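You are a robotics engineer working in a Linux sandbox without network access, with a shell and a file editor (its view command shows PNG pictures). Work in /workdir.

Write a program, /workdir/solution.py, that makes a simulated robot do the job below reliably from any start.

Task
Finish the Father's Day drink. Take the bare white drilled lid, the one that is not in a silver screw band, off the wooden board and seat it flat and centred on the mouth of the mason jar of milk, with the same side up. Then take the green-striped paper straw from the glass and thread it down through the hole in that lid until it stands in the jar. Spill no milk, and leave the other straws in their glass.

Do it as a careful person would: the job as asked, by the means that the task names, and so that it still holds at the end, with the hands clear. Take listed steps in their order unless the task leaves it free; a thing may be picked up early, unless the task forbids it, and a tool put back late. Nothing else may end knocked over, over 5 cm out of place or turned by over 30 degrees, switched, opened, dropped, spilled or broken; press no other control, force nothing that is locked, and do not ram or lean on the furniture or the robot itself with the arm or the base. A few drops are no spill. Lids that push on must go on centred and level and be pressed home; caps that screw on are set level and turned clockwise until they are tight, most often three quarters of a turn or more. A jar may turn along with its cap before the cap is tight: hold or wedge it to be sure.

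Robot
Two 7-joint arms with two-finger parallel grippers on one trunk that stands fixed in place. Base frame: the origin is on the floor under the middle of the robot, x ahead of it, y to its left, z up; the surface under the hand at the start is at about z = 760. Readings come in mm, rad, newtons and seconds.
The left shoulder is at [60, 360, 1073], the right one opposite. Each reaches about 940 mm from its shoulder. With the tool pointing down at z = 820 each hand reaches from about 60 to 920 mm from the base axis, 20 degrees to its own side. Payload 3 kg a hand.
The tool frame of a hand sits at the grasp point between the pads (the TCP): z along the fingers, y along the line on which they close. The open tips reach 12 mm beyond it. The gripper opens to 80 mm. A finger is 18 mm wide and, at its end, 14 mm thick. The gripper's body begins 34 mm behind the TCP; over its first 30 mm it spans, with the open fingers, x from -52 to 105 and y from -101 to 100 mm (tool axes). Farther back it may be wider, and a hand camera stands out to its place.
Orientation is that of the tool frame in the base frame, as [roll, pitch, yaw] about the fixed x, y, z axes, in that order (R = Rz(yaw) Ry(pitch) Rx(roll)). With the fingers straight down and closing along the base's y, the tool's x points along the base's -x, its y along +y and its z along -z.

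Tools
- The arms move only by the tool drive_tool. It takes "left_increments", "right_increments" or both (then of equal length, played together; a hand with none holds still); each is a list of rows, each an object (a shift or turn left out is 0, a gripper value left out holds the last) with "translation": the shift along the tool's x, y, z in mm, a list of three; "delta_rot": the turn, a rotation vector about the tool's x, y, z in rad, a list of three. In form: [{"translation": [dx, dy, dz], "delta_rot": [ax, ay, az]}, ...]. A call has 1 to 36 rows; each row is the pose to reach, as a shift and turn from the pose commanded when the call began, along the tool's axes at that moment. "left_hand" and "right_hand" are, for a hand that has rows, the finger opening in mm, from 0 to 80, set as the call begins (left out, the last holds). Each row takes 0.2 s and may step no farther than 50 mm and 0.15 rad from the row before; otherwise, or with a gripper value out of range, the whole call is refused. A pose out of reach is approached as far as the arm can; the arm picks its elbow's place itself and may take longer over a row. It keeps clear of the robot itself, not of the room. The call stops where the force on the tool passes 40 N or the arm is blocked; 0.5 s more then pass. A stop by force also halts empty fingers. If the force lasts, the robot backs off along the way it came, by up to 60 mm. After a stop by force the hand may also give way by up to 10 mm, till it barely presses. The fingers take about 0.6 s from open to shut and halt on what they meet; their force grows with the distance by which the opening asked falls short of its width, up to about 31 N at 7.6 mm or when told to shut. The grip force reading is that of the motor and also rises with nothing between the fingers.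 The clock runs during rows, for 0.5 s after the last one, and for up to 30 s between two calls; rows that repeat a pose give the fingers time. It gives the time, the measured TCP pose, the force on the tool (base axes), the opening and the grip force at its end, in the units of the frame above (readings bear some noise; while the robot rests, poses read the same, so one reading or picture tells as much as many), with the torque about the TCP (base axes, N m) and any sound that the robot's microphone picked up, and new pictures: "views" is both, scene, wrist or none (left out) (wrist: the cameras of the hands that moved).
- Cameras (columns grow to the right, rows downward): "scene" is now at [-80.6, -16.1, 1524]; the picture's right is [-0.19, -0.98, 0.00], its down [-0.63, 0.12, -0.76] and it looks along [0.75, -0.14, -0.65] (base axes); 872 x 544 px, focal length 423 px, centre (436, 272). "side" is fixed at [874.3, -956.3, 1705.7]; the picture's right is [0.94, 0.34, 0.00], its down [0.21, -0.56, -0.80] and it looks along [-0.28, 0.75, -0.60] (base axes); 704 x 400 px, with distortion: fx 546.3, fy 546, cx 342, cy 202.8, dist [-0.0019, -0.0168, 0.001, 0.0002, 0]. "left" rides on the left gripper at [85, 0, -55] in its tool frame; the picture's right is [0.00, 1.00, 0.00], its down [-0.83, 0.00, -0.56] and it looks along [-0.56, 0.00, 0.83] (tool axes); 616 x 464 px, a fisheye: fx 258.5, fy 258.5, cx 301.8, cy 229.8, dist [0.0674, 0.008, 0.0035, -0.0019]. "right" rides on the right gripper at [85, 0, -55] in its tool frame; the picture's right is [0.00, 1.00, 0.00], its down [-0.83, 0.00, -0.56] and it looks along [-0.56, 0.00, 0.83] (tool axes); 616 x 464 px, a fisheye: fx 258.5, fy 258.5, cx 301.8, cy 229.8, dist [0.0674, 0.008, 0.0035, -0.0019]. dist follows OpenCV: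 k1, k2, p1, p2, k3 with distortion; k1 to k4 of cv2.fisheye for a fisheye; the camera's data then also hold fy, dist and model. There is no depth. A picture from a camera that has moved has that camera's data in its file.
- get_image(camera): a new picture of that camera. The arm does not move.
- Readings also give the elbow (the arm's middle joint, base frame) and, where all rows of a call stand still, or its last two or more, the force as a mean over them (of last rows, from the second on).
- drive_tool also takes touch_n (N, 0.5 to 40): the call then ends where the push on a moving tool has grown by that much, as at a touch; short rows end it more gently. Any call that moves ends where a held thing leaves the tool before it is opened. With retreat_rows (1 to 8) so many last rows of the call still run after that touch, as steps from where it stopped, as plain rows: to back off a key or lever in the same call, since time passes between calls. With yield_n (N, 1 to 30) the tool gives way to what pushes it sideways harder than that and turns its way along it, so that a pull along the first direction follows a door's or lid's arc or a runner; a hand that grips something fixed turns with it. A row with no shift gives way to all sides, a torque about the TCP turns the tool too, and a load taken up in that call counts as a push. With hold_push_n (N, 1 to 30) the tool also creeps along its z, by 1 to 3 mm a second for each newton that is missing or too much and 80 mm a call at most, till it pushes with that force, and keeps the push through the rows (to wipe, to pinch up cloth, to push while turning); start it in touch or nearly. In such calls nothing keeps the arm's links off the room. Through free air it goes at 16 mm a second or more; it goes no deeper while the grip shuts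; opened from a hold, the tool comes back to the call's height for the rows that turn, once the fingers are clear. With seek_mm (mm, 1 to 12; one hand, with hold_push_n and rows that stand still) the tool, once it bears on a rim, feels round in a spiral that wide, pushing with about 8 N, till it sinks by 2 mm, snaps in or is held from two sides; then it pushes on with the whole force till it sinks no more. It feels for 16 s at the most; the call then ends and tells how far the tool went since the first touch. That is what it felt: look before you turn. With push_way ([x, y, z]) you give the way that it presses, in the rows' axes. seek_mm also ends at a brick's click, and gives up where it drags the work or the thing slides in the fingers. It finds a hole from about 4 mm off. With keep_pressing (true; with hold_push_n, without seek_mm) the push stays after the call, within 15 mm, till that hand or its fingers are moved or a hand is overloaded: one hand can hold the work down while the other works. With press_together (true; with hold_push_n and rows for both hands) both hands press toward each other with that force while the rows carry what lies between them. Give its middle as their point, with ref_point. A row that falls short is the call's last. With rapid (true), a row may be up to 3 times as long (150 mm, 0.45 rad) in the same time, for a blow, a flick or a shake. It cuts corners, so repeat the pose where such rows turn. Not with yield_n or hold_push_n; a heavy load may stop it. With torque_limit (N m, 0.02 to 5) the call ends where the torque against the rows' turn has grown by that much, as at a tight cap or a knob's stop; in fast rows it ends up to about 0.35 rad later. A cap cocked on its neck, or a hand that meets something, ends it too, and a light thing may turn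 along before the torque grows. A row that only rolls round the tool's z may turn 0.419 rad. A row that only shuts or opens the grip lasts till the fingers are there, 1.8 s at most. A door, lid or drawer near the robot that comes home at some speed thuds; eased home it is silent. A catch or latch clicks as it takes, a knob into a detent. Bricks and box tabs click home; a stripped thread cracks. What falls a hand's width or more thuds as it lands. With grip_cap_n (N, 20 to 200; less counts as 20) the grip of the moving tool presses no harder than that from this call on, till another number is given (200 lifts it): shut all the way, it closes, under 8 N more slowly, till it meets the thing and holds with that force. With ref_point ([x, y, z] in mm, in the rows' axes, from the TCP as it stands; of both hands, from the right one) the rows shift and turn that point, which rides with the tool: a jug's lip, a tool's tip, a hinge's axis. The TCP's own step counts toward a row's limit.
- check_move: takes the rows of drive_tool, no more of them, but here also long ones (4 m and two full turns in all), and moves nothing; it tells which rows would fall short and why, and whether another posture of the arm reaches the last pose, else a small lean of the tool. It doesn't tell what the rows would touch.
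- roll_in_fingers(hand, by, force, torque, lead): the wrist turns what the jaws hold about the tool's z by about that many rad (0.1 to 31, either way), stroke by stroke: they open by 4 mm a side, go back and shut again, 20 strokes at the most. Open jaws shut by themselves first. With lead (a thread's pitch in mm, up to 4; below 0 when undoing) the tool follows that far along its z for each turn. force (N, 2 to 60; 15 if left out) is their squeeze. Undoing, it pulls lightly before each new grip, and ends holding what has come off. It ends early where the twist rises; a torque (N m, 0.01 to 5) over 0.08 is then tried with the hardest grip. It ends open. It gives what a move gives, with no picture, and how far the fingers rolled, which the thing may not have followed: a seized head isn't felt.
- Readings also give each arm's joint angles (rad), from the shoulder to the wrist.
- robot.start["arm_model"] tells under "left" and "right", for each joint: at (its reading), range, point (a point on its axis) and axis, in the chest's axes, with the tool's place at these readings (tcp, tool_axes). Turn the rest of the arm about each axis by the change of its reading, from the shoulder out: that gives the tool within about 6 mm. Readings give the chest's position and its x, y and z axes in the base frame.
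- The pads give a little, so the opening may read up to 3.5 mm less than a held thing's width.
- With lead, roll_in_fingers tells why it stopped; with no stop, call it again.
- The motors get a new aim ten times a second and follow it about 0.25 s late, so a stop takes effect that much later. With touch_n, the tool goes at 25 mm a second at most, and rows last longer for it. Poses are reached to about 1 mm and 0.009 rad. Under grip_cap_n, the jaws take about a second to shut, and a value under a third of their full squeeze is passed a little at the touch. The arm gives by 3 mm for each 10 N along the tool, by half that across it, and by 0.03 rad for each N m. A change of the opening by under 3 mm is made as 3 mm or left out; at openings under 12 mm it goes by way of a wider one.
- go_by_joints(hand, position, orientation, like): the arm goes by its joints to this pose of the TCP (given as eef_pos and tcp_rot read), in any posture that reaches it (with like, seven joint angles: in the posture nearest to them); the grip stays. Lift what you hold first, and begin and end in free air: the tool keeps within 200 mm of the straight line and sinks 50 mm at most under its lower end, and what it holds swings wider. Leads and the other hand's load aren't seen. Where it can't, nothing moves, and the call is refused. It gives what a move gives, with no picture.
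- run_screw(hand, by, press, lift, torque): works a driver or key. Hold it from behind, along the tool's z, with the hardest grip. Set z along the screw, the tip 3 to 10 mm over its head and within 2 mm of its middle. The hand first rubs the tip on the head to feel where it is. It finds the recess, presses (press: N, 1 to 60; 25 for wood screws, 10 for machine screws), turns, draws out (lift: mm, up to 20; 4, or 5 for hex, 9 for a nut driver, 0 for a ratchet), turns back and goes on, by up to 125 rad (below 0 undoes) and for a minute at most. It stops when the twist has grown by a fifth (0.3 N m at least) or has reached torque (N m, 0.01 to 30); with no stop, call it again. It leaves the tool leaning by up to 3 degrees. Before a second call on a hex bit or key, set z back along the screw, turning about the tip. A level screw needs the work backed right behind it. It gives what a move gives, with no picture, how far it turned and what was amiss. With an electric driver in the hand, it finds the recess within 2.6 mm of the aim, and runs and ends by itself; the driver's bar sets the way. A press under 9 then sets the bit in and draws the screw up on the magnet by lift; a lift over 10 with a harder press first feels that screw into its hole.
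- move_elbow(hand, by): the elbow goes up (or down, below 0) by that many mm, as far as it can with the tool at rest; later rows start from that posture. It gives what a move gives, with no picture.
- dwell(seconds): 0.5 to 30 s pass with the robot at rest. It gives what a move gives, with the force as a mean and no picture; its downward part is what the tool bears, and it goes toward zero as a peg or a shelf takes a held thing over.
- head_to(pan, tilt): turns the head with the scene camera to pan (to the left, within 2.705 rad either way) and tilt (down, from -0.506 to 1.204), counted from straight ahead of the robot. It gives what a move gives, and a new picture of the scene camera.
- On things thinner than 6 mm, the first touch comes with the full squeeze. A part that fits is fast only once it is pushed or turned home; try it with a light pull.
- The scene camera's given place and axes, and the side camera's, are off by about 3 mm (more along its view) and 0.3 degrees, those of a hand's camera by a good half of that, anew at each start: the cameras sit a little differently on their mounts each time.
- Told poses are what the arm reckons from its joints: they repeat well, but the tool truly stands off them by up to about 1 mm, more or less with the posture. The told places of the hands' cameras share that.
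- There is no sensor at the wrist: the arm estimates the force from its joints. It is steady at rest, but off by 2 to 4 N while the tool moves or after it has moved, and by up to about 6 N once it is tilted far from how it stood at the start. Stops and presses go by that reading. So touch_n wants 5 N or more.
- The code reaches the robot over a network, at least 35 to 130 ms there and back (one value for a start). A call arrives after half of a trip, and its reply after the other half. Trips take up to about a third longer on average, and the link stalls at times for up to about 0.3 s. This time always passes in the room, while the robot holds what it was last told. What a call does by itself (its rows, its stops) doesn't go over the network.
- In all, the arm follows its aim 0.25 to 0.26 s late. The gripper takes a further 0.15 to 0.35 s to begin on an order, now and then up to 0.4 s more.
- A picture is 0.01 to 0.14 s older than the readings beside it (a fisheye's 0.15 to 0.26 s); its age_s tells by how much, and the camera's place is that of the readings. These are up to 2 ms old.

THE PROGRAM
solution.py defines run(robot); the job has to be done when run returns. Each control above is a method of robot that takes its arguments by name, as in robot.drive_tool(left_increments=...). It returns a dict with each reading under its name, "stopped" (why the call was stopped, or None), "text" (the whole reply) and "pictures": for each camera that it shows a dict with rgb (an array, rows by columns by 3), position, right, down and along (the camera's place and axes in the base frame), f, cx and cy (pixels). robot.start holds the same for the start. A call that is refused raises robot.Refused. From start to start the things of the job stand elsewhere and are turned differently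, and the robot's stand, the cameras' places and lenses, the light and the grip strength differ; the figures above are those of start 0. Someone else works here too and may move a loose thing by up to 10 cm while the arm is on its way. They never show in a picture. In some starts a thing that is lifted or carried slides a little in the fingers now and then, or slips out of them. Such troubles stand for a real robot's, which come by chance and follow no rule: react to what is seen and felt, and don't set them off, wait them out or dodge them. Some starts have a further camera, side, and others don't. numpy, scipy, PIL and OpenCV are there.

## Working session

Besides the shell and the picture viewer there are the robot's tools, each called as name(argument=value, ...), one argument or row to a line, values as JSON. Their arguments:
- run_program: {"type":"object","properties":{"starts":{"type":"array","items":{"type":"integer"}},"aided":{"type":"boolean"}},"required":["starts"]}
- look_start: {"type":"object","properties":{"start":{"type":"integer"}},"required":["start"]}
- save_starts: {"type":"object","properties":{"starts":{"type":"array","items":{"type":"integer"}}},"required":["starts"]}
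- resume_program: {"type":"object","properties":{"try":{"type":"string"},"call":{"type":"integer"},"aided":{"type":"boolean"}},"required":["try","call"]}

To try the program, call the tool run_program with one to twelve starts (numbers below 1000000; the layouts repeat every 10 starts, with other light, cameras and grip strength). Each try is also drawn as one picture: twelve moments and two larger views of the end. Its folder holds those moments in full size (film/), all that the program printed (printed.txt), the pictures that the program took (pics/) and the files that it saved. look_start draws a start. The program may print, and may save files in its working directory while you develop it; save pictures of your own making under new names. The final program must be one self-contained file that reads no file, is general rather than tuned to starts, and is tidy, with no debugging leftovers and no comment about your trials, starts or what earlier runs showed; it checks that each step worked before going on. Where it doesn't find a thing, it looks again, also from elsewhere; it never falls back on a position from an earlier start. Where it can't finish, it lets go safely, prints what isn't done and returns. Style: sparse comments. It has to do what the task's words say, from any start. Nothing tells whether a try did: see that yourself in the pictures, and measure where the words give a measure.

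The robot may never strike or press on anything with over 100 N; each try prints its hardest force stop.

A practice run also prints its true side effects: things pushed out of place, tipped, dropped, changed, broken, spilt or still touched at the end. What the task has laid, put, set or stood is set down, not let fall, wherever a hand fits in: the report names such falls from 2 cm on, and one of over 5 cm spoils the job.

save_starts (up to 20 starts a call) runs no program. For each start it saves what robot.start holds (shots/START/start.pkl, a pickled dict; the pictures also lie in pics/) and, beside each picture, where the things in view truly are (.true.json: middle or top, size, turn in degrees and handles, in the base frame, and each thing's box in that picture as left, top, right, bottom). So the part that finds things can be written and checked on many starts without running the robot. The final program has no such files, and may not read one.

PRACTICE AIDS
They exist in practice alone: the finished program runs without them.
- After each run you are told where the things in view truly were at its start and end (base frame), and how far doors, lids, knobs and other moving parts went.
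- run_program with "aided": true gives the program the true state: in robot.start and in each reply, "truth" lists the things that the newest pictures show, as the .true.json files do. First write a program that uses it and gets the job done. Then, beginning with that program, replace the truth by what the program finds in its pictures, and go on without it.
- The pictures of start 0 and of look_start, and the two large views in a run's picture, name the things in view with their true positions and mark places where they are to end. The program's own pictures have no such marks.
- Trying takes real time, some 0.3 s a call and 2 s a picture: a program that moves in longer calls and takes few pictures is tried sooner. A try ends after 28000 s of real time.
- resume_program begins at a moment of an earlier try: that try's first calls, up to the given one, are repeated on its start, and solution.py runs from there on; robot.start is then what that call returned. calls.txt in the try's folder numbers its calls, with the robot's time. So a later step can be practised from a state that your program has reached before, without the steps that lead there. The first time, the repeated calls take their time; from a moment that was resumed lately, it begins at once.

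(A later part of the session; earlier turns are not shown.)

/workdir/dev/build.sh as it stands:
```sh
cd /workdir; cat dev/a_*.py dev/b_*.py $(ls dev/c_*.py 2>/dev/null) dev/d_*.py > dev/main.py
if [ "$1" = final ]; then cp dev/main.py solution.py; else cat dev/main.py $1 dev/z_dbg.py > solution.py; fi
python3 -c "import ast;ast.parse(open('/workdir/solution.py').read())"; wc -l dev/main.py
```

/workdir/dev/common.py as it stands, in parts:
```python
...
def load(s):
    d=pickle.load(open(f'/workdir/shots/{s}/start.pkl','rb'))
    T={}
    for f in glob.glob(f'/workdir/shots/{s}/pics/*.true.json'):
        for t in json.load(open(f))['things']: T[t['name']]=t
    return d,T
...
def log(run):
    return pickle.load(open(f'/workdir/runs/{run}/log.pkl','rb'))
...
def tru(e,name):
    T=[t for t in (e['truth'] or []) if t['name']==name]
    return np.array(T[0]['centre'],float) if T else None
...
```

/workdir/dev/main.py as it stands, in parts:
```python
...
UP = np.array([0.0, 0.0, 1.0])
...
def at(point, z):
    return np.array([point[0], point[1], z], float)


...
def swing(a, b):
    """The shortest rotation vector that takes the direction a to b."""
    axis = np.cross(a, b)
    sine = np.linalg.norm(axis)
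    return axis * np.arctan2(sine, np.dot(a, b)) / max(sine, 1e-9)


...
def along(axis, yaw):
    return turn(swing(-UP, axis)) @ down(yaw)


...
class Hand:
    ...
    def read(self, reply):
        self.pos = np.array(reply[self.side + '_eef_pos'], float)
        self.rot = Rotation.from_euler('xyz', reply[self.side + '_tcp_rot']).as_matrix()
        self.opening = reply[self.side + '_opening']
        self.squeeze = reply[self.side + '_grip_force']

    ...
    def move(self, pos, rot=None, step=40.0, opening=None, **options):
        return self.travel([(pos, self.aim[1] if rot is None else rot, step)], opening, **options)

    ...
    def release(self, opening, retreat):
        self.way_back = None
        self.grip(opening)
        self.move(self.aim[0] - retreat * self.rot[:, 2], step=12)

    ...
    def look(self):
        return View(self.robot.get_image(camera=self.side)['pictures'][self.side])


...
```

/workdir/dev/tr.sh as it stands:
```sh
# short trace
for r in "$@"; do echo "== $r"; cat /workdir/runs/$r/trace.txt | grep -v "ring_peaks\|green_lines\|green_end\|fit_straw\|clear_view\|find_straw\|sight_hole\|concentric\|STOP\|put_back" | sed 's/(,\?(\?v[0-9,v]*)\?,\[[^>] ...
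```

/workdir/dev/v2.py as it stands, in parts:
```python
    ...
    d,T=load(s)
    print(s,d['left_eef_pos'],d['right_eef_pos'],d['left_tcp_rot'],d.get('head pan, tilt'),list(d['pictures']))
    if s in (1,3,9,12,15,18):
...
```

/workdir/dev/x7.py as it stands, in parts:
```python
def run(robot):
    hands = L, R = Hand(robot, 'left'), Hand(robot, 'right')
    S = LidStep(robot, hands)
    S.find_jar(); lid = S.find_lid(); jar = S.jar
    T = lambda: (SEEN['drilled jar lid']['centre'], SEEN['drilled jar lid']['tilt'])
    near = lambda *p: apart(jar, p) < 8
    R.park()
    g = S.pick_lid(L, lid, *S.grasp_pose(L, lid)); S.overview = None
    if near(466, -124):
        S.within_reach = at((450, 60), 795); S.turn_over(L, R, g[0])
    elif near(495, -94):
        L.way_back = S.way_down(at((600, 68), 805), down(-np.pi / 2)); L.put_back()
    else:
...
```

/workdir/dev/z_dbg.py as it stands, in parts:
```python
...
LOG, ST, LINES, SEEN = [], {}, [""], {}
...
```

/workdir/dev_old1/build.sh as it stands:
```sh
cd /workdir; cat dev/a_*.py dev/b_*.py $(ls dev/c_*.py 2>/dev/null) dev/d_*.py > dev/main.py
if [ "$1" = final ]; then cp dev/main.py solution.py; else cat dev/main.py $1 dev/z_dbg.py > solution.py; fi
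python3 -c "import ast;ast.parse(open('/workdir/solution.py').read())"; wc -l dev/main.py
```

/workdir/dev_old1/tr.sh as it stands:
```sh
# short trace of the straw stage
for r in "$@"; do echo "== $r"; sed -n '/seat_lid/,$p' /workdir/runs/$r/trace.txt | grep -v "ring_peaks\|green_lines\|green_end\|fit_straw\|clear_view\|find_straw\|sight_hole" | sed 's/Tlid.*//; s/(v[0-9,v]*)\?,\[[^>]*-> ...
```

```bash
cd /workdir; grep -H "short .* 8[78][0-9]\.[0-9 ]*\] at" runs/0[2345]*/trace.txt | sed 's/runs.//; s/.trace.txt//; s/  */ /g' | cut -c1-100 | awk -F'at' '{print $1 "|" $2}' | sed 's/: [0-9.]* short [a-z]* \[[^]]*\]//' | cut -c1-50 | paste - - - | head -30
```

```text
030_start0 | [460.6 -96.4 891.7] F [0.9, -1.5, 1.6	030_start21 | [ 604.5 -233.1 892.1] F [-1.6, 0.2, 	030_start22 | [ 467.2 -122.4 893.9] F [-0.5, 0.5, 
030_start23 | [ 514.6 -101.6 892.3] F [1.1, 2.2, 1	030_start23 | [ 514.3 -101.6 892.2] F [-1.1, 1.5, 	030_start24 | [ 525.6 -177.4 892.9] F [0.1, 0.7, 1
030_start25 | [513.3 -81.5 894.4] F [-0.2, -0.6, 1	030_start26 | [496.2 -94.1 893.8] F [-1.0, 0.8, 0.	030_start27 | [480.4 -79.1 892.2] F [-0.4, -1.4, 0
030_start28 | [455.7 -58.4 891.6] F [-2.8, 0.8, -1	030_start29 | [680.1 -79.2 892.5] F [-1.1, -1.3, 0	031_start2 | [ 464.8 -124. 894.2] F [1.3, -0.1, -0
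031_start21 | [ 604.8 -232.1 892. ] F [-1.3, 0.6, 	031_start25 | [512.8 -80.5 894.5] F [0.3, -0.5, 1.	033_start21 | [ 604.9 -231.6 894.1] F [-1.6, 1.1, 
033_start25 | [513. -80.3 894.3] F [0.4, -1.2, -0.	033_start28 | [455.3 -57.5 892.2] F [-3.3, 0.8, -0	035_start21 | [ 604.5 -232.4 892.1] F [-0.7, 1.0, 
035_start24 | [ 525.6 -175.8 892.8] F [-0.2, 0.9, 	035_start28 | [455.3 -58.6 892.9] F [-1.6, 0.2, -0	035_start29 | [680.2 -78.9 892.2] F [-0.4, -2.0, 1
036_start30 | [461.2 -97. 893.4] F [-0.4, -1.1, 0.	036_start31 | [ 605. -232.7 891.9] F [1.3, -0.1, -	036_start32 | [ 467.1 -124. 893.7] F [0.1, 0.7, 0.
036_start33 | [ 514.7 -103.3 891.4] F [-1.1, 0.8, 	036_start36 | [495.4 -93.2 892.5] F [0.4, -2.1, -1	036_start37 | [479.6 -79.6 893. ] F [0.4, 1.0, -1.
039_start40 | [462.2 -98.8 894.5] F [-0.7, -1.5, 2	039_start40 | [462. -97.8 892.1] F [-1.4, -1.6, 1.	039_start41 | [ 602.9 -232.4 892.3] F [-1.7, 0.1, 
039_start41 | [ 602.2 -222.8 891.8] F [-0.9, -0.7,	039_start41 | [ 603. -223.5 891.9] F [-0.9, -0.6, 	039_start41 | [ 602.4 -224.3 893. ] F [-2.1, -0.5,
039_start41 | [ 602.4 -224.7 891.6] F [-0.8, -1.5,	039_start41 | [ 602.7 -224.5 892. ] F [0.1, -0.9, 	039_start41 | [ 602.6 -223.8 891.8] F [0.0, -0.4, 
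039_start41 | [ 602.6 -223.3 892.1] F [-0.8, -0.2,	039_start41 | [ 602.5 -224.7 891.5] F [-1.3, -0.5,	039_start42 | [ 466.8 -125.6 894.4] F [-0.1, -0.9,
039_start48 | [457. -57.2 892.6] F [0.8, 2.3, 0.3]	039_start49 | [680. -78.4 892.5] F [1.0, 1.6, -1.5	048_start44 | [ 525.4 -175.9 892.3] F [0.1, -1.5, 
049_start21 | [ 605. -231.5 894.1] F [0.5, 0.2, 0.	049_start46 | [494.5 -93.4 894.1] F [-0.1, 0.2, 2.	050_start25 | [512.7 -79.8 892.1] F [-0.7, -1.8, 0
051_start22 | [ 467.7 -122.7 894. ] F [0.4, 0.5, -	051_start23 | [ 514.9 -102. 890.9] F [-1.0, 1.4, 0	051_start26 | [496.7 -94.4 894.1] F [-0.7, 1.8, 2.
051_start27 | [479.9 -78.7 894.3] F [-0.9, -1.8, -		
```

```bash
cd /workdir/dev; cat > e19.py <<'E'
from common import *
import glob
out=[]
for f in sorted(glob.glob('/workdir/runs/0[345]*/log.pkl')):
    try: L=pickle.load(open(f,'rb'))
    except Exception: continue
    for e in L:
        c=tru(e,'drilled jar lid')
        if c is None or c[2]<884 or 'left_eef_pos' not in e['st']: continue
        for s in ('left','right'):
            p=np.array(e['st'][s+'_eef_pos'])
            if np.linalg.norm(p-c)<16:
                t=[t for t in e['truth'] if t['name']=='drilled jar lid'][0]['tilt']
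                out.append('%s %.1f/%d'%(f.split('/')[-2].replace('_start',':'),p[2]-c[2],t))
print(', '.join(out))
E
python3 e19.py
```

```text
030:0 9.7/0, 030:21 10.8/0, 030:22 11.8/0, 030:23 10.6/0, 030:23 10.9/0, 030:24 11.9/0, 030:25 10.2/0, 030:26 10.4/1, 030:27 10.8/0, 030:28 10.2/0, 030:29 10.9/0, 031:2 10.9/0, 031:21 10.7/0, 031:25 10.7/0, 033:21 10.8/1, 033:25 10.3/0, 033:28 10.3/0, 035:21 10.2/0, 035:24 11.5/0, 035:28 11.0/0, 035:29 10.1/0, 036:30 11.7/0, 036:31 10.9/0, 036:32 11.0/1, 036:33 9.8/0, 036:36 11.8/1, 036:37 11.5/0, 039:40 10.6/1, 039:40 9.9/1, 039:41 10.4/0, 039:41 9.6/0, 039:41 10.5/0, 039:41 10.6/0, 039:41 10.2/0, 039:41 10.3/1, 039:41 10.4/0, 039:41 10.7/0, 039:41 10.4/0, 039:42 11.6/1, 039:48 10.7/0, 039:49 11.1/0, 046:41 10.3/0, 046:41 10.3/1, 046:43 10.0/0, 046:45 10.7/0, 046:46 10.1/0, 046:49 10.2/0, 046:49 9.3/0, 048:44 10.5/0, 049:21 10.2/0, 049:46 9.9/0, 050:21 10.9/180, 050:21 10.6/180, 050:21 10.5/180, 050:21 10.1/180, 050:21 9.9/180, 050:21 10.2/180, 050:21 10.5/180, 050:25 11.1/0, 051:22 10.1/0, 051:23 9.7/0, 051:26 10.1/0, 051:27 10.5/0
```

```bash
cd /workdir; cat > dev/x8.py <<'E'

def run(robot):
    L = Hand(robot, 'left')
    T = lambda: (SEEN['drilled jar lid']['centre'], SEEN['drilled jar lid']['tilt'], SEEN['drilled jar lid']['yaw'])
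    def show(tag, ok=True):
        L.look(); print(tag, ok, 't', ST['t'], L.pos, L.opening, L.squeeze, T(), np.degrees(swing(-UP, L.rot[:, 2])))
    show('start')
    for dz in (10, 30, 60, 80, 80):
        show(dz, L.move(L.aim[0] + dz * UP))
    give = along(np.array([0, -1.0, 0]), -np.pi / 2)
    show('turn', L.move(at((500, 10), 1110), give))
E
bash dev/build.sh dev/x8.py
```

```text
906 dev/main.py
```

resume_program(
  try="051_start22",
  call=100,
  aided=true,
)

```text
start 22: the program ran to its end; ended at 238 s after 13 calls; force stops 0; side effects: lid was dropped, not set down; picture: runs/052_start22/film.png
truly, at the start (base frame, mm): drilled jar lid middle [550.0, 220.0, 795.0], turned -90.0 degrees; mason jar middle [466.0, -124.0, 821.0], turned 103.0 degrees; paper straw middle [852.0, -176.0, 858.0], turned -156.0 degrees; bottle cap middle [510.0, -380.0, 977.0], turned -105.0 degrees; original almond milk bottle middle [510.0, -380.0, 871.0], turned -105.0 degrees; centre punch middle [666.0, -298.0, 765.0], turned -15.0 degrees; screw band middle [653.0, 133.0, 801.0], turned -15.0 degrees; clippers handle middle [663.0, -150.0, 765.0], turned to 20.0 degrees (shut 0.0, open 20.0); pilot-holed jar lid middle [653.0, 133.0, 796.0], turned -15.0 degrees; wire clippers middle [699.0, -161.0, 765.0], turned 70.0 degrees; drill chuck middle [753.0, 144.0, 796.0], turned to -0.0 degrees (shut 0.0, open 360.0); pine backing board middle [591.0, 290.0, 776.0], turned -90.0 degrees; kitchen scale tare button middle [664.0, -520.0, 779.0], slid to -0.0 (shut 0.0, open 2.0); drill trigger middle [842.0, 156.0, 795.0], slid to -0.0 (shut 0.0, open 7.0); drill speed switch middle [815.0, 81.0, 794.0], slid to 0.0 (shut 0.0, open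 9.0)
truly, at the end (base frame, mm): drilled jar lid middle [488.0, 36.0, 762.0], turned 2.0 degrees; mason jar middle [466.0, -124.0, 821.0], turned 103.0 degrees; paper straw middle [852.0, -176.0, 858.0], turned -156.0 degrees; bottle cap middle [510.0, -380.0, 977.0], turned -105.0 degrees; original almond milk bottle middle [510.0, -380.0, 871.0], turned -105.0 degrees; screw band middle [653.0, 133.0, 801.0], turned -15.0 degrees; pilot-holed jar lid middle [653.0, 133.0, 796.0], turned -15.0 degrees; clippers handle middle [663.0, -150.0, 765.0], turned to 20.0 degrees (shut 0.0, open 20.0); drill chuck middle [753.0, 144.0, 796.0], turned to -0.0 degrees (shut 0.0, open 360.0); wire clippers middle [699.0, -161.0, 765.0], turned 70.0 degrees; kitchen scale tare button middle [664.0, -520.0, 779.0], slid to -0.0 (shut 0.0, open 2.0); pine backing board middle [591.0, 290.0, 776.0], turned -90.0 degrees
truly, parts that move: clippers handle turns from 0 (shut) to 20 (open) degrees: 20 at the start, 20 to 20 on the way, 20 at the end; drill chuck turns from 0 (shut) to 360 (open) degrees: -0 at the start, -0 to -0 on the way, -0 at the end; kitchen scale tare button slides from 0 (shut) to 2 (open) mm: -0 at the start, -0 to -0 on the way, -0 at the end; drill trigger slides from 0 (shut) to 7 (open) mm: -0 at the start, -0 to -0 on the way, -0 at the end; drill speed switch slides from 0 (shut) to 9 (open) mm: 0 at the start, 0 to 0 on the way, 0 at the end; drill direction switch slides from -4 (shut) to 4 (open) mm: 4 at the start, 4 to 4 on the way, 4 at the end
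start True t 228.6 [488.2  35.5 771.9] 64.5 20.5 ([489.0, 33.0, 762.0], 180, -14.0) [-0.1  0.   0. ]
10 True t 229.7 [488.8  35.6 781.3] 64.5 20.5 ([489.0, 34.0, 771.0], 180, -14.0) [-0.1  0.   0. ]
30 True t 230.8 [488.   35.8 811.3] 64.5 20.6 ([488.0, 34.0, 801.0], 180, -14.0) [-0.1  0.   0. ]
60 True t 232.0 [488.   35.4 871.5] 64.5 20.6 ([488.0, 33.0, 861.0], 180, -14.0) [-0.1  0.   0. ]
80 True t 233.5 [488.1  34.9 951.9] 64.5 20.1 ([488.0, 33.0, 942.0], 180, -14.0) [-0.1  0.   0. ]
80 False t 235.1 [ 488.3   34.6 1032.2] 60.1 0.4 ([488.0, 36.0, 764.0], 178, 2.0) [-0.1  0.   0. ]
turn True t 238.3 [ 499.8    9.9 1110. ] 59.8 0.0 ([488.0, 36.0, 762.0], 180, 2.0) [-90.   -0.1   0. ]
t=238 pics=7 real=30
```

```bash
cd /workdir; cat > dev/x8.py <<'E'

def run(robot):
    L = Hand(robot, 'left')
    L.release(80, 50)
E
bash dev/build.sh dev/x8.py
```

```text
906 dev/main.py
```

resume_program(
  try="051_start22",
  call=100,
)

```text
start 22: the program ran to its end; ended at 232 s after 2 calls; force stops 0; side effects: none; picture: runs/053_start22/film.png
truly, at the start (base frame, mm): drilled jar lid middle [550.0, 220.0, 795.0], turned -90.0 degrees; mason jar middle [466.0, -124.0, 821.0], turned 103.0 degrees; paper straw middle [852.0, -176.0, 858.0], turned -156.0 degrees; bottle cap middle [510.0, -380.0, 977.0], turned -105.0 degrees; original almond milk bottle middle [510.0, -380.0, 871.0], turned -105.0 degrees; centre punch middle [666.0, -298.0, 765.0], turned -15.0 degrees; screw band middle [653.0, 133.0, 801.0], turned -15.0 degrees; clippers handle middle [663.0, -150.0, 765.0], turned to 20.0 degrees (shut 0.0, open 20.0); pilot-holed jar lid middle [653.0, 133.0, 796.0], turned -15.0 degrees; wire clippers middle [699.0, -161.0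, 765.0], turned 70.0 degrees; drill chuck middle [753.0, 144.0, 796.0], turned to -0.0 degrees (shut 0.0, open 360.0); pine backing board middle [591.0, 290.0, 776.0], turned -90.0 degrees; kitchen scale tare button middle [664.0, -520.0, 779.0], slid to -0.0 (shut 0.0, open 2.0); drill trigger middle [842.0, 156.0, 795.0], slid to -0.0 (shut 0.0, open 7.0); drill speed switch middle [815.0, 81.0, 794.0], slid to 0.0 (shut 0.0, open 9.0)
truly, at the end (base frame, mm): drilled jar lid middle [489.0, 33.0, 762.0], turned -14.0 degrees; mason jar middle [466.0, -124.0, 821.0], turned 103.0 degrees; paper straw middle [852.0, -176.0, 858.0], turned -156.0 degrees; metal shaving middle [504.0, 142.0, 794.0], turned -100.0 degrees; bottle cap middle [510.0, -380.0, 977.0], turned -105.0 degrees; screw band middle [653.0, 133.0, 801.0], turned -15.0 degrees; pilot-holed jar lid middle [653.0, 133.0, 796.0], turned -15.0 degrees; clippers handle middle [663.0, -150.0, 765.0], turned to 20.0 degrees (shut 0.0, open 20.0); pine backing board middle [591.0, 290.0, 776.0], turned -90.0 degrees; drill chuck middle [753.0, 144.0, 796.0], turned to -0.0 degrees (shut 0.0, open 360.0); wire clippers middle [699.0, -161.0, 765.0], turned 70.0 degrees; original almond milk bottle middle [510.0, -380.0, 871.0], turned -105.0 degrees; drill speed switch middle [815.0, 81.0, 794.0], slid to 0.0 (shut 0.0, open 9.0); drill direction switch middle [849.0, 131.0, 798.0], slid to 4.0 (shut -4.0, open 4.0); drill trigger middle [842.0, 156.0, 795.0], slid to -0.0 (shut 0.0, open 7.0); cordless drill middle [868.0, 155.0, 794.0], turned 153.0 degrees
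truly, parts that move: clippers handle turns from 0 (shut) to 20 (open) degrees: 20 at the start, 20 to 20 on the way, 20 at the end; drill chuck turns from 0 (shut) to 360 (open) degrees: -0 at the start, -0 to -0 on the way, -0 at the end; kitchen scale tare button slides from 0 (shut) to 2 (open) mm: -0 at the start, -0 to -0 on the way, -0 at the end; drill trigger slides from 0 (shut) to 7 (open) mm: -0 at the start, -0 to -0 on the way, -0 at the end; drill speed switch slides from 0 (shut) to 9 (open) mm: 0 at the start, 0 to 0 on the way, 0 at the end; drill direction switch slides from -4 (shut) to 4 (open) mm: 4 at the start, 4 to 4 on the way, 4 at the end
t=232 pics=0 real=5
```

```bash
cd /workdir; grep -l "held\|left the" runs/0[0-4]*/trace.txt; grep -H "STOP" runs/0[2-4]*/trace.txt | grep -v "force on the tool" | cut -c1-160; bash dev/tr.sh 046_start44 | head -24; bash dev/build.sh
```

```text
runs/039_start49/trace.txt
runs/046_start44/trace.txt
runs/048_start44/trace.txt
runs/049_start46/trace.txt
runs/039_start49/trace.txt:  47.5 STOP stopped in row 5 (left hand): the held thing left the tool; the comman
runs/046_start44/trace.txt:  49.7 STOP stopped in row 10 (left hand): the held thing left the tool; the comma
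runs/046_start44/trace.txt: 131.8 STOP stopped in row 2 (left hand): the held thing left the tool; the comman
runs/046_start44/trace.txt: 219.5 STOP stopped in row 2 (left hand): the held thing left the tool; the comman
runs/046_start44/trace.txt: 266.5 STOP stopped in row 2 (left hand): the held thing left the tool; the comman
runs/046_start44/trace.txt: 403.2 STOP stopped in row 4 (left hand): the held thing left the tool; the comman
runs/046_start44/trace.txt: 447.1 STOP stopped in row 2 (left hand): the held thing left the tool; the comman
runs/048_start44/trace.txt: 183.7 STOP stopped in row 7 (left hand): the held thing left the tool; the comman
runs/048_start44/trace.txt: 253.8 STOP stopped in row 10 (left hand): the held thing left the tool; the comma
runs/049_start46/trace.txt: 173.8 STOP stopped in row 9 (left hand): the held thing left the tool; the comman
runs/049_start46/trace.txt: 261.8 STOP stopped in row 7 (left hand): the held thing left the tool; the comman
== 046_start44

 10.4 pinpoint: (,left,[ 525. -173.5 868. ],jar_from_above) -> [ 524.7 -175.6 868. ] 
 13.6 find_jar: () -> None Tjar=[525.0, -175.0, 821.0]/0
 27.4 pinpoint: (,left,[549. 219.5 795. ],lid_from_above) -> [549.6 219.4 795. ] 
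 27.4 find_lid: () -> [549.6 219.4 795. ] Tlid=[550.0, 220.0, 795.0]/0
 44.1 short left [549.6 219.4 800. ] at [549.3 219.4 805.3] F [0.2, -0.8, 2.1] call 17
 47.0 pick_lid: (,left,[549.6 219.4 795. ],-1.57) -> [-0. 0. 10.6] Tlid=[550.0, 220.0, 795.0]/0
 49.7 short left [ 524.7 -175.6 899.6] at [530.4 -81.9 908.5] F [-0.3, -0.7, 0.9] call 20
 49.7 move_lid: (,left,[ 524.7 -175.6 882. ],[-0. 0. 10.6]) -> False Tlid=[550.0, 220.0, 795.0]/0
 71.8 pinpoint: (,left,[538.5 -34. 762. ],lid_from_above) -> [538.5 -35.2 762. ] 
 71.8 find_lid: () -> [538.5 -35.2 762. ] Tlid=[550.0, 220.0, 795.0]/0
 85.0 pick_lid: (,left,[538.5 -35.2 762. ],-1.57) -> None Tlid=[485.0, -2.0, 762.0]/180
 107.2 pinpoint: (,left,[484.5 -1. 762. ],lid_from_above) -> [484.9 -2.1 762. ] 
 107.2 find_lid: () -> [484.9 -2.1 762. ] Tlid=[485.0, -2.0, 762.0]/180
 127.5 short left [484.9 -2.1 767. ] at [484.7 -2.1 772.3] F [0.1, -1.5, 2.9] call 54
 130.6 pick_lid: (,left,[484.9 -2.1 762. ],0.00) -> [-0.2 0. 10.6] Tlid=[485.0, -2.0, 762.0]/180
 131.8 short left [ 524.7 -175.4 899.6] at [485.2 -2. 823.8] F [0.1, -1.0, 1.1] call 57
 131.8 move_lid: (,left,[ 524.7 -175.6 882. ],[-0.2 0. 10.6]) -> False Tlid=[485.0, -2.0, 762.0]/180
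 152.9 pinpoint: (,left,[484.5 -1. 762. ],lid_from_above) -> [484.4 -2.2 762. ] 
 152.9 find_lid: () -> [484.4 -2.2 762. ] Tlid=[485.0, -2.0, 762.0]/180
 173.1 short left [484.4 -2.2 767. ] at [483.9 -2.2 772.4] F [-0.1, -2.1, 2.9] call 75
 175.9 pick_lid: (,left,[484.4 -2.2 762. ],0.00) -> None Tlid=[484.0, -3.0, 762.0]/180
 197.4 pinpoint: (,left,[484.5 -2.5 762. ],lid_from_above) -> [484.4 -3.5 762. ] 
906 dev/main.py
```

```bash
cd /workdir; bash dev/build.sh; tail -3 solution.py; bash dev/tr.sh 039_start49 | sed -n 5,16p
```

```text
906 dev/main.py
    finally:
        pickle.dump(LOG, open('log.pkl', 'wb')); open('trace.txt', 'w').write('\n'.join(LINES) + '\n')
        print('t=%.0f pics=%d real=%.0f' % (ST['t'], len(LOG), time.time() - t0))
 27.1 find_lid: () -> [649. 169.4 795. ] Tlid=[650.0, 170.0, 795.0]/0
 43.0 short left [649. 169.4 800. ] at [649.1 169.2 805.3] F [0.8, 2.0, -1.2] call 17
 43.9 hole_in_hand (left,v9,[ 0.3 -0.2 10.6]) -> [ 1. -1.4 10.6] 
 46.1 pick_lid: (,left,[649. 169.4 795. ],-1.57) -> ([ 0.3 -0.2 10.6],[ 1. -1.4 10.6]) Tlid=[649.0, 169.0, 795.0]/0
 47.5 short left [679.6 -78.9 899.6] at [654.3 126. 910. ] F [1.2, 0.2, -1.8] call 21
 47.5 move_lid: (,left,[679.5 -78.6 882. ],[ 0.3 -0.2 10.6],[ 1. -1.4 10.6]) -> False Tlid=[649.0, 170.0, 795.0]/0
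 68.8 pinpoint: (,left,[648. 167. 795.],lid_from_above) -> [647.8 169.1 795. ] 
 68.8 find_lid: () -> [647.8 169.1 795. ] Tlid=[649.0, 170.0, 795.0]/0
 85.0 short left [647.8 169.1 800. ] at [648.4 169.3 805.2] F [1.3, 2.0, -1.7] call 39
 86.0 hole_in_hand (left,v16,[-0.1 0.3 10.6]) -> [ 0.9 -1. 10.6] 
 87.9 pick_lid: (,left,[647.8 169.1 795. ],-1.57) -> ([-0.1 0.3 10.6],[ 0.9 -1. 10.6]) Tlid=[648.0, 169.0, 795.0]/0
 90.9 jar_shift -> 1.12 Tjar=[680.0, -78.0, 821.0]/0
```

run_program(
  starts=[44,49,22],
  aided=true,
)

```text
start 44: the program ran to its end; ended at 201 s after 114 calls; force stops 0; side effects: none; picture: runs/054_start44/film.png
truly, at the start (base frame, mm): drilled jar lid middle [550.0, 220.0, 795.0], turned -90.0 degrees; mason jar middle [525.0, -175.0, 821.0], turned -49.0 degrees; paper straw middle [852.0, -176.0, 858.0], turned -156.0 degrees; bottle cap middle [510.0, -380.0, 977.0], turned -105.0 degrees; original almond milk bottle middle [510.0, -380.0, 871.0], turned -105.0 degrees; screw band middle [653.0, 133.0, 801.0], turned -15.0 degrees; pilot-holed jar lid middle [653.0, 133.0, 796.0], turned -15.0 degrees; drill chuck middle [753.0, 144.0, 796.0], turned to -0.0 degrees (shut 0.0, open 360.0); pine backing board middle [591.0, 290.0, 776.0], turned -90.0 degrees; drill speed switch middle [815.0, 81.0, 794.0], slid to 0.0 (shut 0.0, open 9.0); drill trigger middle [842.0, 156.0, 795.0], slid to -0.0 (shut 0.0, open 7.0); drill direction switch middle [849.0, 131.0, 798.0], slid to 4.0 (shut -4.0, open 4.0); cordless drill middle [868.0, 155.0, 794.0], turned 153.0 degrees; battery pack middle [916.0, 238.0, 794.0], turned 153.0 degrees
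truly, at the end (base frame, mm): drilled jar lid middle [525.0, -175.0, 882.0], turned -101.0 degrees; mason jar middle [525.0, -175.0, 821.0], turned -49.0 degrees; paper straw middle [524.0, -175.0, 863.0], turned -67.0 degrees; bottle cap middle [510.0, -380.0, 977.0], turned -105.0 degrees; original almond milk bottle middle [510.0, -380.0, 871.0], turned -105.0 degrees; chalk marker middle [532.0, 581.0, 768.0], turned -86.0 degrees; pine backing board middle [591.0, 290.0, 776.0], turned -90.0 degrees; marker cap middle [582.0, 585.0, 768.0], turned -86.0 degrees; kitchen scale tare button middle [664.0, -520.0, 779.0], slid to -0.0 (shut 0.0, open 2.0)
truly, parts that move: drill chuck turns from 0 (shut) to 360 (open) degrees: -0 at the start, -0 to -0 on the way, -0 at the end; drill speed switch slides from 0 (shut) to 9 (open) mm: 0 at the start, 0 to 0 on the way, 0 at the end; drill trigger slides from 0 (shut) to 7 (open) mm: -0 at the start, -0 to -0 on the way, -0 at the end; drill direction switch slides from -4 (shut) to 4 (open) mm: 4 at the start, 4 to 4 on the way, 4 at the end; kitchen scale tare button slides from 0 (shut) to 2 (open) mm: -0 at the start, -0 to -0 on the way, -0 at the end; clippers handle turns from 0 (shut) to 20 (open) degrees: 20 at the start, 20 to 20 on the way, 20 at the end
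t=201 pics=33 real=364

start 49: the program ran to its end; ended at 275 s after 184 calls; force stops 0; side effects: none; picture: runs/054_start49/film.png
truly, at the start (base frame, mm): drilled jar lid middle [650.0, 170.0, 795.0], turned -90.0 degrees; mason jar middle [680.0, -78.0, 821.0], turned 109.0 degrees; paper straw middle [952.0, -226.0, 858.0], turned -156.0 degrees; bottle cap middle [610.0, -430.0, 977.0], turned -105.0 degrees; original almond milk bottle middle [610.0, -430.0, 871.0], turned -105.0 degrees; pine backing board middle [691.0, 240.0, 776.0], turned -90.0 degrees; screw band middle [753.0, 83.0, 801.0], turned -15.0 degrees; pilot-holed jar lid middle [753.0, 83.0, 796.0], turned -15.0 degrees; drill chuck middle [853.0, 94.0, 796.0], turned to -0.0 degrees (shut 0.0, open 360.0); clippers handle middle [763.0, -200.0, 765.0], turned to 20.0 degrees (shut 0.0, open 20.0); centre punch middle [766.0, -348.0, 765.0], turned -15.0 degrees; wire clippers middle [799.0, -212.0, 765.0], turned 70.0 degrees
truly, at the end (base frame, mm): drilled jar lid middle [684.0, -76.0, 882.0], turned -90.0 degrees; mason jar middle [680.0, -78.0, 821.0], turned 109.0 degrees; paper straw middle [684.0, -77.0, 863.0], turned -67.0 degrees; bottle cap middle [610.0, -430.0, 977.0], turned -105.0 degrees; original almond milk bottle middle [610.0, -430.0, 871.0], turned -105.0 degrees; chalk marker middle [632.0, 531.0, 768.0], turned -86.0 degrees
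truly, parts that move: drill chuck turns from 0 (shut) to 360 (open) degrees: -0 at the start, -0 to -0 on the way, -0 at the end; clippers handle turns from 0 (shut) to 20 (open) degrees: 20 at the start, 20 to 20 on the way, 20 at the end; drill speed switch slides from 0 (shut) to 9 (open) mm: 0 at the start, 0 to 0 on the way, 0 at the end; drill direction switch slides from -4 (shut) to 4 (open) mm: 4 at the start, 4 to 4 on the way, 4 at the end; drill trigger slides from 0 (shut) to 7 (open) mm: -0 at the start, -0 to -0 on the way, -0 at the end; kitchen scale tare button slides from 0 (shut) to 2 (open) mm: -0 at the start, -0 to -0 on the way, -0 at the end
t=275 pics=64 real=529

start 22: the program ran to its end; ended at 220 s after 128 calls; force stops 0; side effects: none; picture: runs/054_start22/film.png
truly, at the start (base frame, mm): drilled jar lid middle [550.0, 220.0, 795.0], turned -90.0 degrees; mason jar middle [466.0, -124.0, 821.0], turned 103.0 degrees; paper straw middle [852.0, -176.0, 858.0], turned -156.0 degrees; bottle cap middle [510.0, -380.0, 977.0], turned -105.0 degrees; original almond milk bottle middle [510.0, -380.0, 871.0], turned -105.0 degrees; centre punch middle [666.0, -298.0, 765.0], turned -15.0 degrees; screw band middle [653.0, 133.0, 801.0], turned -15.0 degrees; clippers handle middle [663.0, -150.0, 765.0], turned to 20.0 degrees (shut 0.0, open 20.0); pilot-holed jar lid middle [653.0, 133.0, 796.0], turned -15.0 degrees; wire clippers middle [699.0, -161.0, 765.0], turned 70.0 degrees; drill chuck middle [753.0, 144.0, 796.0], turned to -0.0 degrees (shut 0.0, open 360.0); pine backing board middle [591.0, 290.0, 776.0], turned -90.0 degrees; kitchen scale tare button middle [664.0, -520.0, 779.0], slid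 to -0.0 (shut 0.0, open 2.0); drill trigger middle [842.0, 156.0, 795.0], slid to -0.0 (shut 0.0, open 7.0); drill speed switch middle [815.0, 81.0, 794.0], slid to 0.0 (shut 0.0, open 9.0)
truly, at the end (base frame, mm): drilled jar lid middle [465.0, -124.0, 882.0], turned -96.0 degrees; mason jar middle [466.0, -124.0, 821.0], turned 103.0 degrees; paper straw middle [466.0, -124.0, 863.0], turned -68.0 degrees; bottle cap middle [510.0, -380.0, 977.0], turned -105.0 degrees; original almond milk bottle middle [510.0, -380.0, 871.0], turned -105.0 degrees; chalk marker middle [532.0, 581.0, 768.0], turned -86.0 degrees; pine backing board middle [591.0, 290.0, 776.0], turned -90.0 degrees; marker cap middle [582.0, 585.0, 768.0], turned -86.0 degrees; kitchen scale tare button middle [664.0, -520.0, 779.0], slid to -0.0 (shut 0.0, open 2.0)
truly, parts that move: clippers handle turns from 0 (shut) to 20 (open) degrees: 20 at the start, 20 to 20 on the way, 20 at the end; drill chuck turns from 0 (shut) to 360 (open) degrees: -0 at the start, -0 to -0 on the way, -0 at the end; kitchen scale tare button slides from 0 (shut) to 2 (open) mm: -0 at the start, -0 to -0 on the way, -0 at the end; drill trigger slides from 0 (shut) to 7 (open) mm: -0 at the start, -0 to -0 on the way, -0 at the end; drill speed switch slides from 0 (shut) to 9 (open) mm: 0 at the start, 0 to 0 on the way, 0 at the end; drill direction switch slides from -4 (shut) to 4 (open) mm: 4 at the start, 4 to 4 on the way, 4 at the end
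t=220 pics=39 real=397
```

```bash
cd /workdir; bash dev/tr.sh 054_start49 | cut -c1-170 | head -90
```

```text
== 054_start49

 12.1 pinpoint: (,left,[679.5 -80.5 868. ],jar_from_above) -> [679.3 -78.6 868. ] 
 14.8 find_jar: () -> None Tjar=[680.0, -78.0, 821.0]/0
 28.8 pinpoint: (,left,[648. 167. 795.],lid_from_above) -> [649.2 169.3 795. ] 
 28.8 find_lid: () -> [649.2 169.3 795. ] Tlid=[650.0, 170.0, 795.0]/0
 44.6 short left [649.2 169.3 800. ] at [649.3 169.2 805.3] F [1.0, 1.5, -0.8] call 18
 47.3 seal_shows -> False 
 47.3 pick_lid: (,left,[649.2 169.3 795. ],[649.2 169.3 804.8],A) -> ([ 0.1 0. 10. ],False) Tlid=[650.0, 170.0, 795.0]/0
 50.3 jar_shift -> 1.12 Tjar=[680.0, -78.0, 821.0]/0
 52.8 short left [679.4 -79. 886. ] at [679.4 -78.4 892.3] F [0.7, 1.9, -1.7] call 23
 55.3 seat_lid: (,left,[ 0.1 0. 10. ]) -> True Tlid=[680.0, -78.0, 882.0]/0
 55.3 bring_on: (,left,[649.2 169.3 795. ],0) -> True 
 66.0 pinpoint: (,left,[679.3 -78.6 882. ],lid_from_above) -> [678.9 -78.3 882. ] 
 66.0 run: () -> [678.9 -78.3 882. ] 
 90.9 study: (,[ 915.4 -241.5 944.4],[ 0.419 0.129 -0.899]) -> ([ 916.9 -238.7 946.1],[ 0.411 0.133 -0.902]) 
 90.9 in_jar: (,[ 916.9 -238.7 946.1],[ 0.411 0.133 -0.902]) -> False Tjar=[680.0, -78.0, 821.0]/0
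 148.1 pinch: () -> True 
 154.3 draw_straw: (,[ 916.9 -238.7 946.1],[ 0.411 0.133 -0.902]) -> True Tstraw=[683.0, -94.0, 1024.0]/2
 154.3 sight_straw: () -> ([ 686.5 -107.6 921.2],[ 0.006 -0.033 -0.999],(v22,v23)) Tstraw=[683.0, -94.0, 1024.0]/2
 155.7 sight_straw: () -> ([683. -87.9 894.3],[-0.002 0.006 -1. ],(v24,v25)) Tstraw=[680.0, -79.0, 999.0]/1
 155.7 aim_straw: (,(0,0)) -> ([ 680.2 -76.6 1073.8],A,v24) Tstraw=[680.0, -79.0, 999.0]/1
 158.2 pattern_shift (A,A) -> -9.50 
 159.8 probe_hole: (,[ 680.2 -76.6 1073.8],A,v24) -> False 
 159.8 sight_straw: () -> ([683.1 -89.8 913.2],[-0.002 -0.002 -1. ],(v27,v28)) Tstraw=[680.0, -79.0, 1017.0]/0
 159.8 aim_straw: (,(0,0)) -> ([ 679.8 -76.5 1065.8],A,v27) Tstraw=[680.0, -79.0, 1017.0]/0
 162.9 pattern_shift (A,A) -> 0.00 
 165.6 short right [ 679.8 -76.5 1038. ] at [ 679.6 -76.4 1045.7] F [1.4, 0.1, 3.0] call 101
 167.2 probe_hole: (,[ 679.8 -76.5 1065.8],A,v27) -> False 
 167.2 sight_straw: () -> ([682.5 -90.2 908.6],[-0.001 -0.01 -1. ],(v30,v31)) Tstraw=[680.0, -79.0, 1012.0]/1
 167.2 aim_straw: (,(0,0.90)) -> ([ 680. -76.2 1062.5],A,v30) Tstraw=[680.0, -79.0, 1012.0]/1
 169.8 pattern_shift (A,A) -> 1.75 
 173.3 sight_straw: () -> ([683.5 -88.5 870.2],[ 0.008 -0.005 -1. ],(v33,v34)) Tstraw=[680.0, -78.0, 970.0]/0
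 173.3 probe_hole: (,[ 680. -76.2 1062.5],A,v30) -> True 
 173.3 feed_straw: () -> ([ 680. -76.2 1062.5],A) Tstraw=[680.0, -78.0, 970.0]/0
 185.0 stand_straw: (,[ 680. -76.2 1062.5],A) -> None Tstraw=[680.0, -77.0, 863.0]/0
 199.4 study: (,[683.1 -89.2 962. ],[-0. -0. -1.]) -> ([683.8 -76.2 962. ],[ 0.002 -0.025 -1. ]) 
 199.4 in_jar: (,[683.8 -76.2 962. ],[ 0.002 -0.025 -1. ]) -> False Tjar=[680.0, -78.0, 821.0]/0
 227.0 pinch: () -> True 
 230.6 draw_straw: (,[683.8 -76.2 962. ],[ 0.002 -0.025 -1. ]) -> True Tstraw=[684.0, -85.0, 1025.0]/1
 230.6 sight_straw: () -> ([687.7 -90.9 921.5],[ 0.006 0.015 -1. ],(v48,v49)) Tstraw=[684.0, -85.0, 1025.0]/1
 237.8 sight_straw: () -> ([687.5 -92.9 921.9],[ 0.004 0.026 -1. ],(v53,v54)) Tstraw=[684.0, -84.0, 1025.0]/2
 239.4 sight_straw: () -> ([687.1 -85.8 893.7],[-0.001 -0.003 -1. ],(v55,v56)) Tstraw=[684.0, -75.0, 999.0]/0
 239.4 aim_straw: (,(0,0)) -> ([ 684.5 -76.6 1071.8],A,v55) Tstraw=[684.0, -75.0, 999.0]/0
 241.9 pattern_shift (A,A) -> 0.00 
 245.2 sight_straw: () -> ([687.1 -86.7 877.8],[-0.003 -0.003 -1. ],(v58,v59)) Tstraw=[684.0, -76.0, 964.0]/0
 245.2 probe_hole: (,[ 684.5 -76.6 1071.8],A,v55) -> True 
 245.2 feed_straw: () -> ([ 684.5 -76.6 1071.8],A) Tstraw=[684.0, -76.0, 964.0]/0
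 256.9 stand_straw: (,[ 684.5 -76.6 1071.8],A) -> None Tstraw=[684.0, -77.0, 863.0]/0
 271.2 study: (,[687.6 -86.5 962. ],[-0. -0. -1.]) -> ([687.5 -76.1 962.5],[ 0.004 -0.01 -1. ]) 
 271.2 in_jar: (,[687.5 -76.1 962.5],[ 0.004 -0.01 -1. ]) -> True Tjar=[680.0, -78.0, 821.0]/0
 271.2 run: () -> None 
```

```bash
cd /workdir/dev; cat > e19.py <<'E'
from common import *
L=log('054_start49')
last=None
for i,e in enumerate(L):
    c=tru(e,'drilled jar lid'); j=tru(e,'mason jar')
    k=(None if c is None else tuple(c),None if j is None else tuple(j))
    if c is not None and k[0]!=last: print(i,e['tag'],e['st']['t'],k); last=k[0]
E
python3 e19.py
```

```text
0 __init__ 0.0 ((np.float64(650.0), np.float64(170.0), np.float64(795.0)), (np.float64(680.0), np.float64(-78.0), np.float64(821.0)))
9 seat_lid 50.3 ((np.float64(679.0), np.float64(-78.0), np.float64(889.0)), (np.float64(680.0), np.float64(-78.0), np.float64(821.0)))
10 pinpoint 60.5 ((np.float64(680.0), np.float64(-78.0), np.float64(882.0)), (np.float64(680.0), np.float64(-78.0), np.float64(821.0)))
48 sight_straw 230.6 ((np.float64(684.0), np.float64(-76.0), np.float64(882.0)), (np.float64(680.0), np.float64(-78.0), np.float64(821.0)))
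```

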